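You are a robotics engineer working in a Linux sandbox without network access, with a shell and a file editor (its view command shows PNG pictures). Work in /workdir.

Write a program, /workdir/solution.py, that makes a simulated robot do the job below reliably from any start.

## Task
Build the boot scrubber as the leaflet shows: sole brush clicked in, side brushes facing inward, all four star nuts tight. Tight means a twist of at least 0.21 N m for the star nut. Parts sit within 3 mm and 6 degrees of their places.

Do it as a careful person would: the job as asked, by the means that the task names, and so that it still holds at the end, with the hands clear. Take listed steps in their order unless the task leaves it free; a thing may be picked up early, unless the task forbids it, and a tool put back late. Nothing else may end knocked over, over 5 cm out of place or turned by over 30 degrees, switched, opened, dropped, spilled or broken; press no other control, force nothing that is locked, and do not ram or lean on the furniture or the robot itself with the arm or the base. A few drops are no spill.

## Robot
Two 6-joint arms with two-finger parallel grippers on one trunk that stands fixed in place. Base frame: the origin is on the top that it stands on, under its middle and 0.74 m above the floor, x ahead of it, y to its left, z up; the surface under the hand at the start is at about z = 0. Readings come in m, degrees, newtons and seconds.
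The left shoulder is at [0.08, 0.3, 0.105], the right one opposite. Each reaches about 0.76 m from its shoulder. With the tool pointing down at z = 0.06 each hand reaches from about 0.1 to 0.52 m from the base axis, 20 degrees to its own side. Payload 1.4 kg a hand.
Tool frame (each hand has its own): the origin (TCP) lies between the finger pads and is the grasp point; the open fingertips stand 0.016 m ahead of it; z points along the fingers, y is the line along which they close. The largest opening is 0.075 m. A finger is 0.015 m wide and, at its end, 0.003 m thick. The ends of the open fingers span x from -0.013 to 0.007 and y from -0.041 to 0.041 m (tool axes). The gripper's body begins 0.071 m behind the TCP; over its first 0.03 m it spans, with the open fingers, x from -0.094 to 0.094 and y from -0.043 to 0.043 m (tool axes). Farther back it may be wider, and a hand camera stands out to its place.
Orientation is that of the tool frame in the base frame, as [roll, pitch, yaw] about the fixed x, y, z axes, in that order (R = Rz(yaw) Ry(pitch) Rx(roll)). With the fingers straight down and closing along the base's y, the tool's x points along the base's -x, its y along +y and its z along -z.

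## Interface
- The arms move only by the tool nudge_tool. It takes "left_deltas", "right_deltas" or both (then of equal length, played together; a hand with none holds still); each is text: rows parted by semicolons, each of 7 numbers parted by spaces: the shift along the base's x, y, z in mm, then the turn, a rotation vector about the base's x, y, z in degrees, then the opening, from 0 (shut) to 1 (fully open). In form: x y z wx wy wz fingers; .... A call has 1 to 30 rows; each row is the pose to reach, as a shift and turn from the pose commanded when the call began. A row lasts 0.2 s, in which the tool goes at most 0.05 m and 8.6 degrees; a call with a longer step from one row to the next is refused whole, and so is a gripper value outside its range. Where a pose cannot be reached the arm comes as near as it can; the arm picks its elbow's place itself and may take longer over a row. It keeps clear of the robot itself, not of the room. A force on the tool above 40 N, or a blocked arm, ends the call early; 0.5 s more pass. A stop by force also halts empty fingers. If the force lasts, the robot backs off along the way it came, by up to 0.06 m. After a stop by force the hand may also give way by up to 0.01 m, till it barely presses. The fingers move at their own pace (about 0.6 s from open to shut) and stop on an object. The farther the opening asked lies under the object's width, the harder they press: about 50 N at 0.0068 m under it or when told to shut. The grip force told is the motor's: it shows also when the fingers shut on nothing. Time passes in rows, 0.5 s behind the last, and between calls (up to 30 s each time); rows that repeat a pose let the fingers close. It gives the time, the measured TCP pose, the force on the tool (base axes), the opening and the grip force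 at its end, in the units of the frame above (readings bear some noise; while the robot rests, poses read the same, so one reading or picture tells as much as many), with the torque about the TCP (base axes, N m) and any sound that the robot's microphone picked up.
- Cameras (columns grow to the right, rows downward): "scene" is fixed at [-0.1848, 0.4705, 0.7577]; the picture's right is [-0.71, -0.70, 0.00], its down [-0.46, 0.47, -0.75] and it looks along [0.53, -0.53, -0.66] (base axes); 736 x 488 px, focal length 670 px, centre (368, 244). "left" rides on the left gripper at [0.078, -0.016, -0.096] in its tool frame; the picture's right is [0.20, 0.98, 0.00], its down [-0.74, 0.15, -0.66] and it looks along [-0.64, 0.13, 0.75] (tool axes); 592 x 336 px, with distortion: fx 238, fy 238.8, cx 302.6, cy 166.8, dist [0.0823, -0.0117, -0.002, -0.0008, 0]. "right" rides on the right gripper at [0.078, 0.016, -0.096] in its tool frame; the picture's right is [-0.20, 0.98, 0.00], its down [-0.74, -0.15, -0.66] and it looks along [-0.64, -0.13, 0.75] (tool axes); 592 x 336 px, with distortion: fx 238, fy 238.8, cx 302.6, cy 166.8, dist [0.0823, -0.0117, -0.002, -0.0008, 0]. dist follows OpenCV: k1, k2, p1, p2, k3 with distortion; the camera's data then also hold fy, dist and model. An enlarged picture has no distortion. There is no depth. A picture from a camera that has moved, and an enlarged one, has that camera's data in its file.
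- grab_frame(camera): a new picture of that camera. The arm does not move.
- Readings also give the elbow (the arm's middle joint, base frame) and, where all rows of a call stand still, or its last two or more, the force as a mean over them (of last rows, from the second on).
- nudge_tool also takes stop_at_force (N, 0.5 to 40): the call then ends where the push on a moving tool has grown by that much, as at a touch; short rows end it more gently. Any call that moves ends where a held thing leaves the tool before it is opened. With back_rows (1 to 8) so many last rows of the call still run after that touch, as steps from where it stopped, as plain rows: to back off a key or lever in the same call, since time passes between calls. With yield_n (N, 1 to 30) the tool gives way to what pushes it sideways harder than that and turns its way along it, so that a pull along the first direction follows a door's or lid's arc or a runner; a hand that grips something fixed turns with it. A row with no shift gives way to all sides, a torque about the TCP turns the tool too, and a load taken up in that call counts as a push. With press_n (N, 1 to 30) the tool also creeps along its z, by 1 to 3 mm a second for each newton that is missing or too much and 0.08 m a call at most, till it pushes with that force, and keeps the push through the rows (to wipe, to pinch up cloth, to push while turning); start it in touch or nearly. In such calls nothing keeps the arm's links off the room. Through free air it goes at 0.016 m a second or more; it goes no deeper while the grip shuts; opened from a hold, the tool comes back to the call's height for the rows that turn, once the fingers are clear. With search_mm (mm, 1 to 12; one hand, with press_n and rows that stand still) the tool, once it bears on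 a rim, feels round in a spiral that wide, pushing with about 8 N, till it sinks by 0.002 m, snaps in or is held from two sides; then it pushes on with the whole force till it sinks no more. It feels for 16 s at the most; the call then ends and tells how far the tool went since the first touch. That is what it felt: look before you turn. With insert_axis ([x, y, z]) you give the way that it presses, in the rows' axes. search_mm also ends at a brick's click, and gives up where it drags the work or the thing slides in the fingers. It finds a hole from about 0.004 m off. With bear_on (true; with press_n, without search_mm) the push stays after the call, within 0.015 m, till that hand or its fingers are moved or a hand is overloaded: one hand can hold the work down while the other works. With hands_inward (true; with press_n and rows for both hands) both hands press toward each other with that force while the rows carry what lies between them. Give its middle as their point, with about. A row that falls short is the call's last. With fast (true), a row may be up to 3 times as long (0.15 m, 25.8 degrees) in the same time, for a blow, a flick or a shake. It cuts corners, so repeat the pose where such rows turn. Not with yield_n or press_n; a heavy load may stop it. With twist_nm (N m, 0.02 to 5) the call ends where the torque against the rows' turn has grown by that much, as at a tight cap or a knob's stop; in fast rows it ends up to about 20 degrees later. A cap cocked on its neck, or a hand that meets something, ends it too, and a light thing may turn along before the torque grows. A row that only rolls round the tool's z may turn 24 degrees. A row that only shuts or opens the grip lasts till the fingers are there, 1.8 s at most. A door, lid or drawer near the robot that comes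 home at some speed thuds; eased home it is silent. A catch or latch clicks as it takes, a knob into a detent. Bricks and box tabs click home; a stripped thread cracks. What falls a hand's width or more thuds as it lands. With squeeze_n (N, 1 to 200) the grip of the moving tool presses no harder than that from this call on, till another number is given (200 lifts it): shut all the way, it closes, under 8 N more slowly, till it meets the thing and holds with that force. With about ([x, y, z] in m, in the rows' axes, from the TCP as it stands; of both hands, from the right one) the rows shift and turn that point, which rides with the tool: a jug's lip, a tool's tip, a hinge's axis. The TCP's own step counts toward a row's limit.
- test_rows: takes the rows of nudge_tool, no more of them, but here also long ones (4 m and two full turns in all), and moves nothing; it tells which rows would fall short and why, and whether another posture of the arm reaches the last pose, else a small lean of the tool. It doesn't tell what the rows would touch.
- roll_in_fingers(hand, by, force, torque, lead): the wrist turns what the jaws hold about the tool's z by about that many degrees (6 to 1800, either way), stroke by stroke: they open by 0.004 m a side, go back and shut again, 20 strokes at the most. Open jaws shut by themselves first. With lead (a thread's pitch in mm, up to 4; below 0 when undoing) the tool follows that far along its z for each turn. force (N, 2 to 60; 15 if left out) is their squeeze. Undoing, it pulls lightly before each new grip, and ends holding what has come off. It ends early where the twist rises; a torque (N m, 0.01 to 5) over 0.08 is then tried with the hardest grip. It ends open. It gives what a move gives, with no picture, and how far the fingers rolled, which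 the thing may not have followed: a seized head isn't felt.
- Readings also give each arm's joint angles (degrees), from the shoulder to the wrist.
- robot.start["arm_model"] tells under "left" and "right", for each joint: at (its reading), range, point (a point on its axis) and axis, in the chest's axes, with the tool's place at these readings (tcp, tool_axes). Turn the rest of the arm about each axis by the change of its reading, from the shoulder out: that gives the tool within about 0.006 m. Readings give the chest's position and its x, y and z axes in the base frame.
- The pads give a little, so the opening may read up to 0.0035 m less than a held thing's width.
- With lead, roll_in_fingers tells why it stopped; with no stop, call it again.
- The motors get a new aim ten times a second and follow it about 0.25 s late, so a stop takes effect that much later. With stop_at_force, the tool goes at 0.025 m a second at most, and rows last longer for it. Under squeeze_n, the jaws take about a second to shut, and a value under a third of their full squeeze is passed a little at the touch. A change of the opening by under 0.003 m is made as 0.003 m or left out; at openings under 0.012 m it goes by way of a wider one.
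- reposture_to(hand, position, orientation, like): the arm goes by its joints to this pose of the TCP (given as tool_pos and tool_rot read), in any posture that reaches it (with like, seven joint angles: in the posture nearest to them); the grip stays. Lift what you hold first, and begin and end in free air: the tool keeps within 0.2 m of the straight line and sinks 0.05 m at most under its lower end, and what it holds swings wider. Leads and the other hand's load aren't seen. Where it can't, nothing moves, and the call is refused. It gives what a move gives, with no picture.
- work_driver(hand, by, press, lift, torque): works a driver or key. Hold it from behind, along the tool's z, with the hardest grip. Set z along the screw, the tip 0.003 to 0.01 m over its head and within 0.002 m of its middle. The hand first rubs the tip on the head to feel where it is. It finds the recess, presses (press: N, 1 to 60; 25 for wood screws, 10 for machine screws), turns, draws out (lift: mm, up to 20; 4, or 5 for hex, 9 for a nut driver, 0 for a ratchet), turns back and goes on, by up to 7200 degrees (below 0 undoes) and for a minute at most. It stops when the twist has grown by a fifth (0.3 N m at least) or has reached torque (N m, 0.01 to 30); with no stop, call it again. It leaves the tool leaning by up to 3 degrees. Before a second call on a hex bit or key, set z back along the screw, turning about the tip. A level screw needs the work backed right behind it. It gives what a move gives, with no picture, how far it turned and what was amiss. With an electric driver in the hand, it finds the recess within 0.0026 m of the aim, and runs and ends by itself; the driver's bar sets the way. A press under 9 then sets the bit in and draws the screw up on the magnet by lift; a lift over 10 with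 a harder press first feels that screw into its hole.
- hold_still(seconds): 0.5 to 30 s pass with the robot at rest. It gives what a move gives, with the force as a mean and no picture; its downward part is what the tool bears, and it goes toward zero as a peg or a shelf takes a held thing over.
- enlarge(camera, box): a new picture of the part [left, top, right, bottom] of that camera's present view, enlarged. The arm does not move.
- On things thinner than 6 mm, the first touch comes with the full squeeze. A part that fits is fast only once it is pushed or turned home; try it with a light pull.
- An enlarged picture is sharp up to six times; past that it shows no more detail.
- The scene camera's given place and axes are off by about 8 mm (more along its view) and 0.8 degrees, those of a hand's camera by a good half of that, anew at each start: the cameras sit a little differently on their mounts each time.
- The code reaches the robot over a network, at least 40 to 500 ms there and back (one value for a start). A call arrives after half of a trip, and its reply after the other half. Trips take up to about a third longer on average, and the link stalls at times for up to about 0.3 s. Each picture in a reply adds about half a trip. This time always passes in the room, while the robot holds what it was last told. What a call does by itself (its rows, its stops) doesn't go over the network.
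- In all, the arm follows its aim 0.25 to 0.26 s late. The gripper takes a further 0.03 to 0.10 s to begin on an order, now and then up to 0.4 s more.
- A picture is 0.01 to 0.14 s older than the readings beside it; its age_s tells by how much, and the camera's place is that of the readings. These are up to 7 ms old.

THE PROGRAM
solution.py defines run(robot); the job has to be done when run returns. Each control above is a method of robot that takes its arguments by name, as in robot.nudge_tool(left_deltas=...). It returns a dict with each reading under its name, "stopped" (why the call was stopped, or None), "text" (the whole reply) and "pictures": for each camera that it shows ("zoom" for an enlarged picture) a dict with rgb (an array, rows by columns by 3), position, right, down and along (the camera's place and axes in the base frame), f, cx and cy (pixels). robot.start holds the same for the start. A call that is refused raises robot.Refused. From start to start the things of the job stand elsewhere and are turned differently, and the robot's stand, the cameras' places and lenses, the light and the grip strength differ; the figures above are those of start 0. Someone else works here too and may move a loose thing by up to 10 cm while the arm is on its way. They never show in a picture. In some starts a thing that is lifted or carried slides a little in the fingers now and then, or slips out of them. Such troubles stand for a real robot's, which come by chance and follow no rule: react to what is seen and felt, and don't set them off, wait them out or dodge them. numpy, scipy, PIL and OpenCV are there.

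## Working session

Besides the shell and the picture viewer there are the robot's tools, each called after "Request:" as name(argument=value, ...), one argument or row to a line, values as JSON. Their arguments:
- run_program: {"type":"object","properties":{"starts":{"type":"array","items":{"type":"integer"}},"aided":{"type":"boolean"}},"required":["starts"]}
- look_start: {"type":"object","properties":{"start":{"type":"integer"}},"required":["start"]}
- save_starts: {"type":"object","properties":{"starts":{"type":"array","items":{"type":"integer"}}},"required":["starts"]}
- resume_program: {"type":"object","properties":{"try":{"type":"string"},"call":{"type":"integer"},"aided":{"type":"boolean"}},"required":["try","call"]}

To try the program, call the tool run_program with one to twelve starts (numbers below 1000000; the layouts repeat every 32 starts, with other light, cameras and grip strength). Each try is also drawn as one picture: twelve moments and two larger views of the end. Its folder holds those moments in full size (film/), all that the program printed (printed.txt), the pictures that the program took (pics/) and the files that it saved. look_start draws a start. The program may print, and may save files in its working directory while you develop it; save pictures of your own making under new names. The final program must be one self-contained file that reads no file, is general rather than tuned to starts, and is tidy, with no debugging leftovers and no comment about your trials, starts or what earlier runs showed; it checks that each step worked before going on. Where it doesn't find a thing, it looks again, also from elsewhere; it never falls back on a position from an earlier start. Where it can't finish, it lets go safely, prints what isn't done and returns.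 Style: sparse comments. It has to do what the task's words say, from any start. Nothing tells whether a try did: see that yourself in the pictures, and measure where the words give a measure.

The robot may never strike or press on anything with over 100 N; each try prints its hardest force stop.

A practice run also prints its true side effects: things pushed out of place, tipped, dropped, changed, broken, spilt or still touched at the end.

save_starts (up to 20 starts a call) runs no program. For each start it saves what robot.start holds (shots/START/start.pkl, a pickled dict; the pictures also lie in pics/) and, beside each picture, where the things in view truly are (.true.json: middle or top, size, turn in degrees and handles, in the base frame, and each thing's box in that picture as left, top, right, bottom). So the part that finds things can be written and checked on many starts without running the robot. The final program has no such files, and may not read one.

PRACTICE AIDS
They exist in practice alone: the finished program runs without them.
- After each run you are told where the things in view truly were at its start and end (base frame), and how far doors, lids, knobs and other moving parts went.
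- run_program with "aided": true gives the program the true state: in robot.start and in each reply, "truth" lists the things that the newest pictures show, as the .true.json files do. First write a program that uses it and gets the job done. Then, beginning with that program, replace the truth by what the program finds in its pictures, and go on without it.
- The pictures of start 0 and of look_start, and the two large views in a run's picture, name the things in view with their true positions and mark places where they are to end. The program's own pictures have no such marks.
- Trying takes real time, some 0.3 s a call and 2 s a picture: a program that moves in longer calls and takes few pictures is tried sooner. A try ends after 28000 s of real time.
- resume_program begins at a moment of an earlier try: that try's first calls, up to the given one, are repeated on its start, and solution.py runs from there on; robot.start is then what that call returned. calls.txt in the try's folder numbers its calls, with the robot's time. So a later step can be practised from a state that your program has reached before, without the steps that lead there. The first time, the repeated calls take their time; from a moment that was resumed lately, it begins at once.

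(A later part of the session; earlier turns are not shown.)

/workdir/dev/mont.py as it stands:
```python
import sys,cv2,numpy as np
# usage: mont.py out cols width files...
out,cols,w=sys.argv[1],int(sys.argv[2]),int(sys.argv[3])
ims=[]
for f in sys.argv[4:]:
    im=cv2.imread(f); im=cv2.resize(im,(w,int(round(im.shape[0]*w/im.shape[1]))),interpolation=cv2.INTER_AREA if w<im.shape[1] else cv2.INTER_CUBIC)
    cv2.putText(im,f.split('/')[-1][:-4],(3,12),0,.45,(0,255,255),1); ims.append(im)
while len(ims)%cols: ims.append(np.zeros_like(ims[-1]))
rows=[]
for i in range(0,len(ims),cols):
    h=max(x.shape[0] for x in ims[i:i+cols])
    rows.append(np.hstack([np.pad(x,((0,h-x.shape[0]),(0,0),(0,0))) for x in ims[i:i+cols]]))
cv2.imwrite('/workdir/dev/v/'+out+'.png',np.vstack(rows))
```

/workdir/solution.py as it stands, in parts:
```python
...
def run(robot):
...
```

View /workdir/dev/v/fin.png

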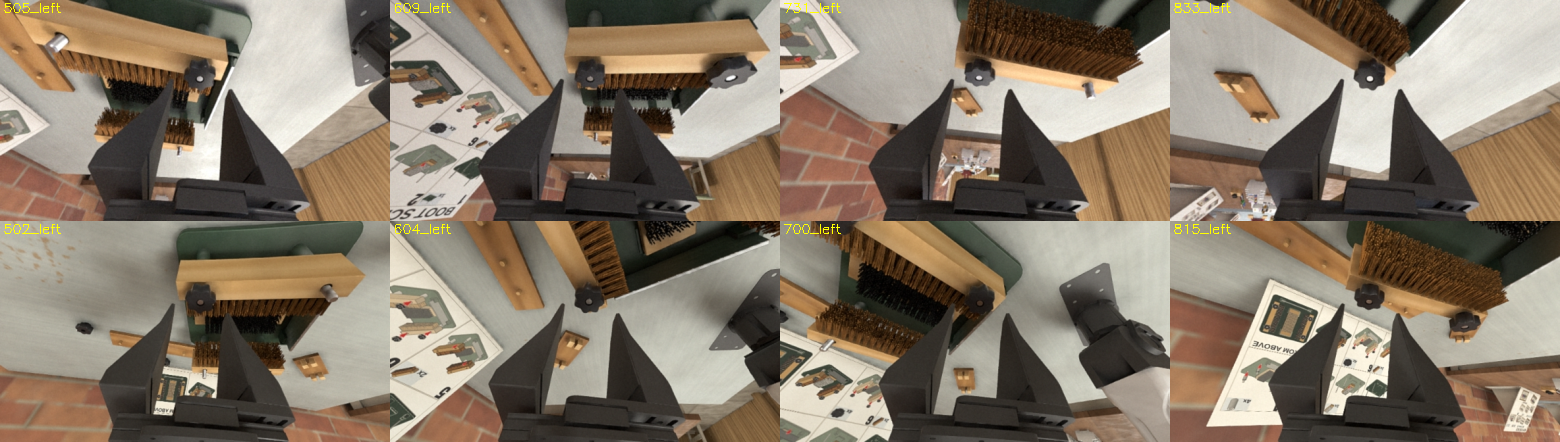

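View /workdir/dev/v/rec.png

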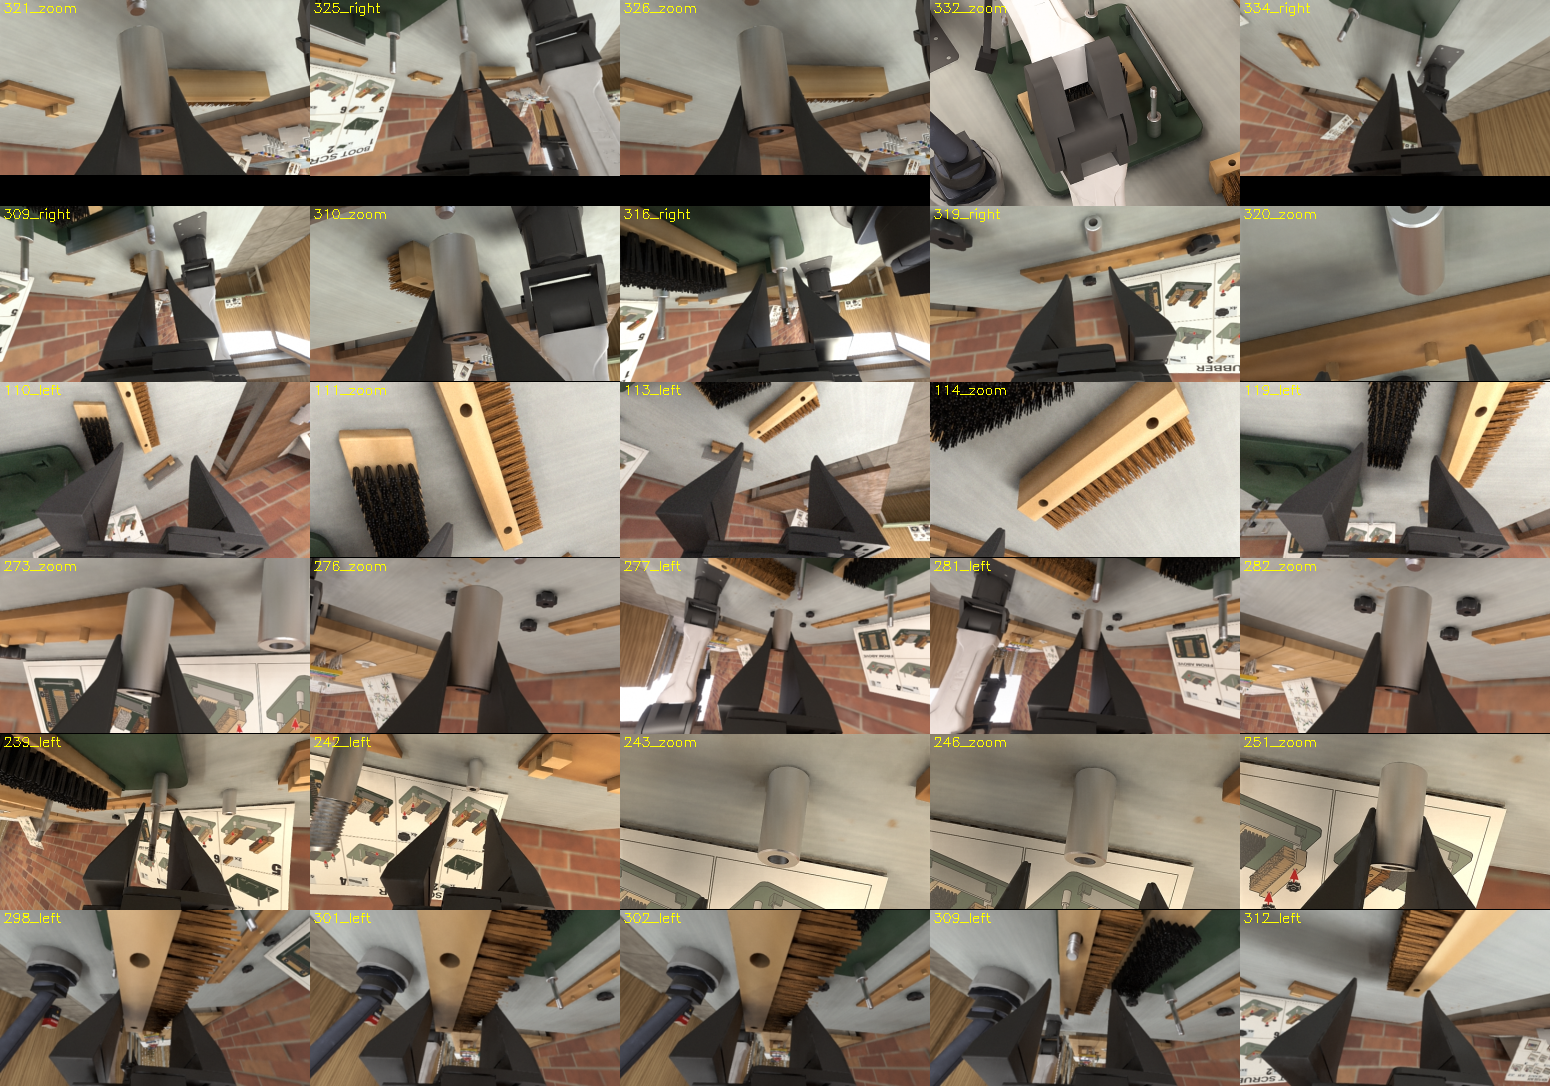

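```bash
cd /workdir && python3 - <<'E'
import glob,os,subprocess
def after(n,k,m):
    F=sorted(glob.glob('runs/039_start%d/pics/*.png'%n),key=lambda f:int(os.path.basename(f).split('_')[0]))
    i=[int(os.path.basename(f).split('_')[0]) for f in F].index(k); return F[i:i+m]
files=after(241,346,8)+after(247,288,8)+after(248,256,8)
subprocess.run(['python3','dev/mont.py','rec2','4','390']+files)
E
grep -n "^import\|^from" solution.py; grep -nE "open\(|pickle|imwrite|imread|np\.(load|save)|truth|TODO|debug|start [0-9]|layout" solution.py; grep -n "print(" solution.py; grep -n "#" solution.py | grep -v -- "-----"; cmp solution.py runs/039_start250/solution.py && echo "same file as tested"
```

```text
2:from collections import defaultdict, namedtuple
3:from contextlib import suppress
4:from copy import copy
5:from functools import lru_cache, partial
6:from itertools import islice, permutations
8:import cv2
9:import numpy as np
10:from scipy.linalg import block_diag
11:from scipy.spatial import ConvexHull
12:from scipy.spatial.distance import cdist
13:from scipy.spatial.transform import Rotation
1570:def footprint(thing, P, grow=0.0):
1649:            free *= ~footprint(t, P, grow)
2147:        in_the_way = [footprint(self.frame, thing.middle(), 0.02) for thing in things]
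2596:            clear = (SEATS[kind][0][2, 3] + ENTRY[kind] + ABOVE) * footprint(self.frame, arm.tool()[:3, 3], 0.02)
2668:        print("Stopped:", why)
2670:    print("Not done: " + "; ".join(job.undone()) if job.undone() else "The boot scrubber is built.")
same file as tested
```

View /workdir/dev/v/rec2.png

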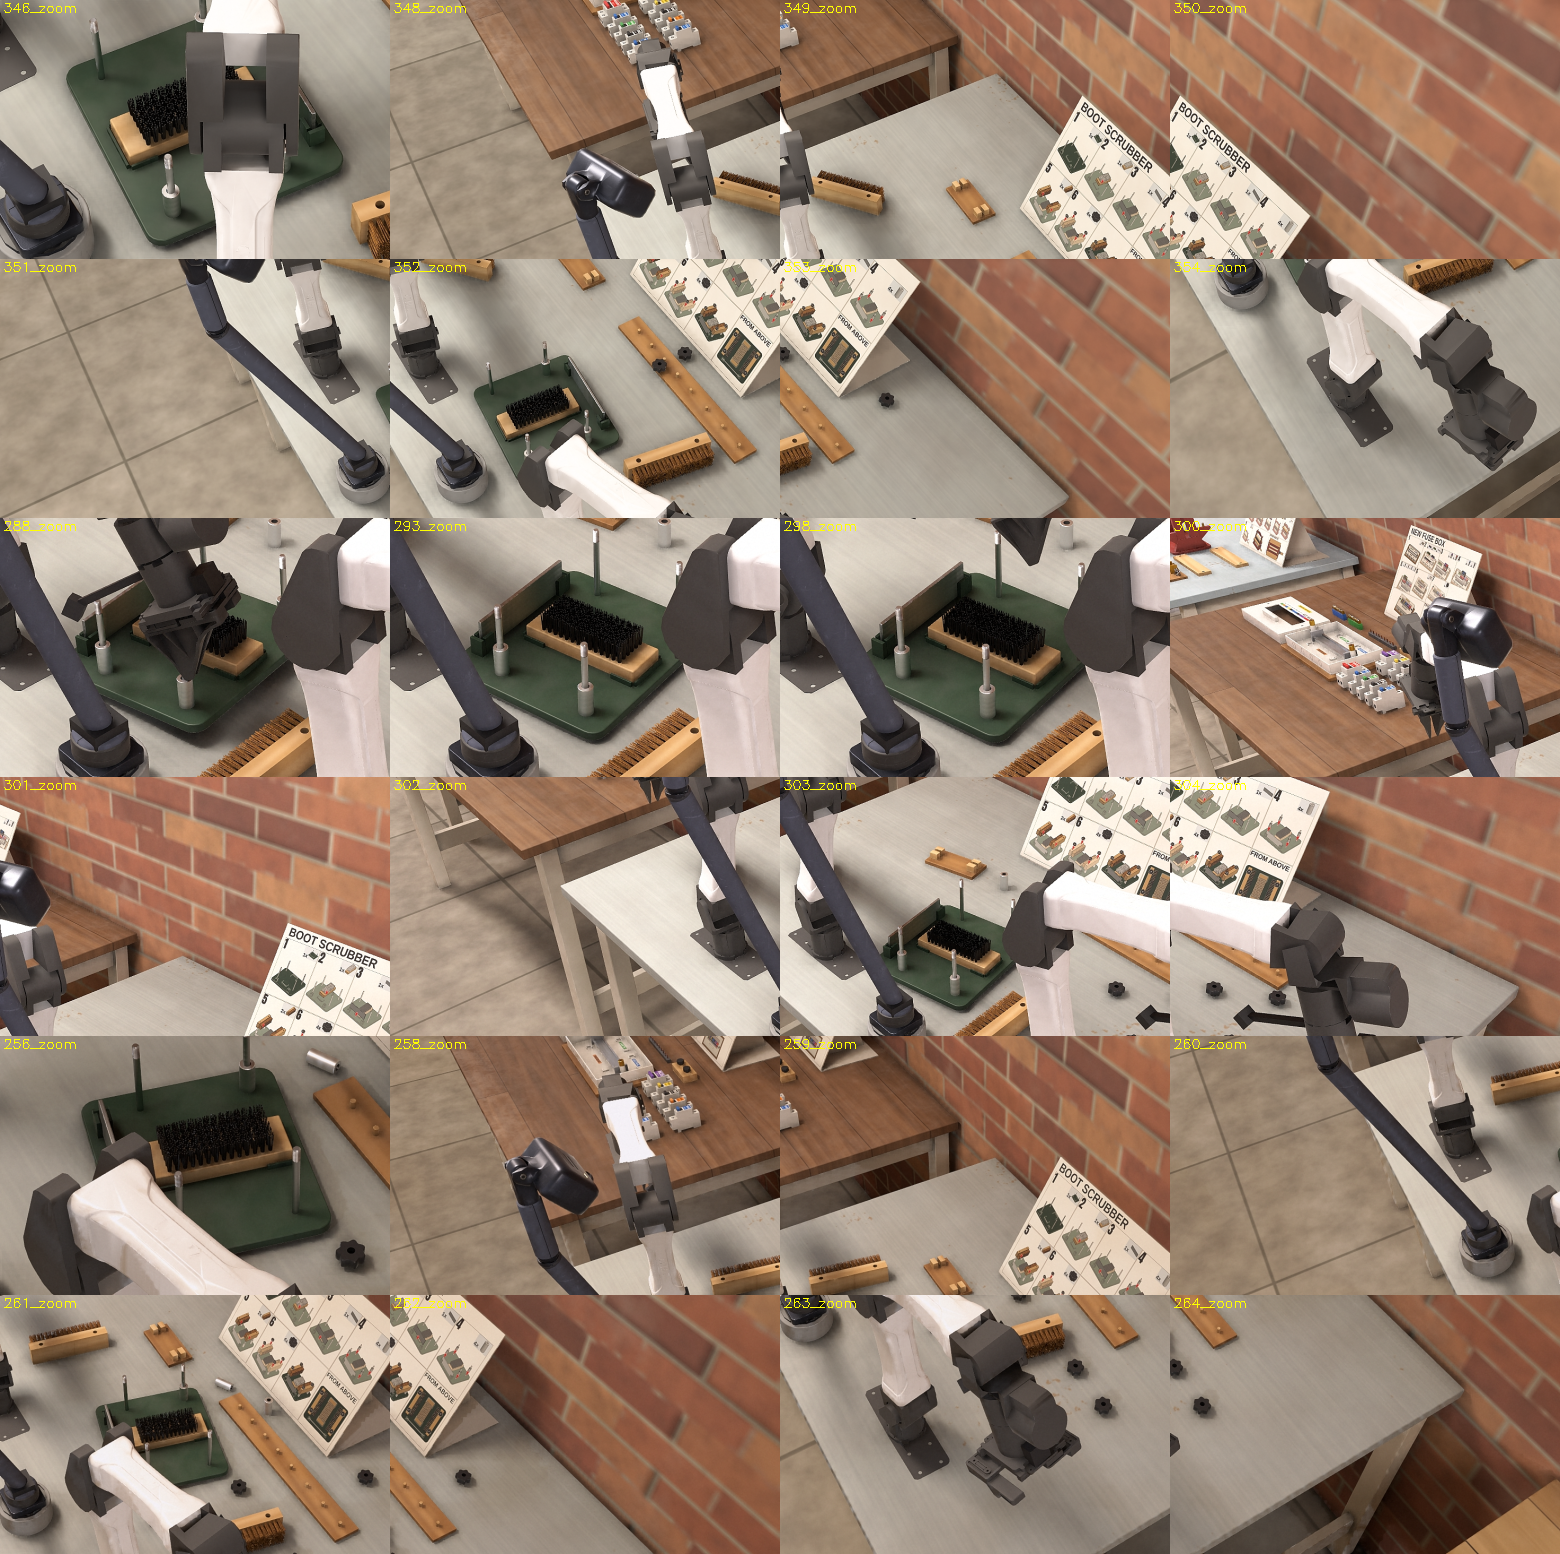

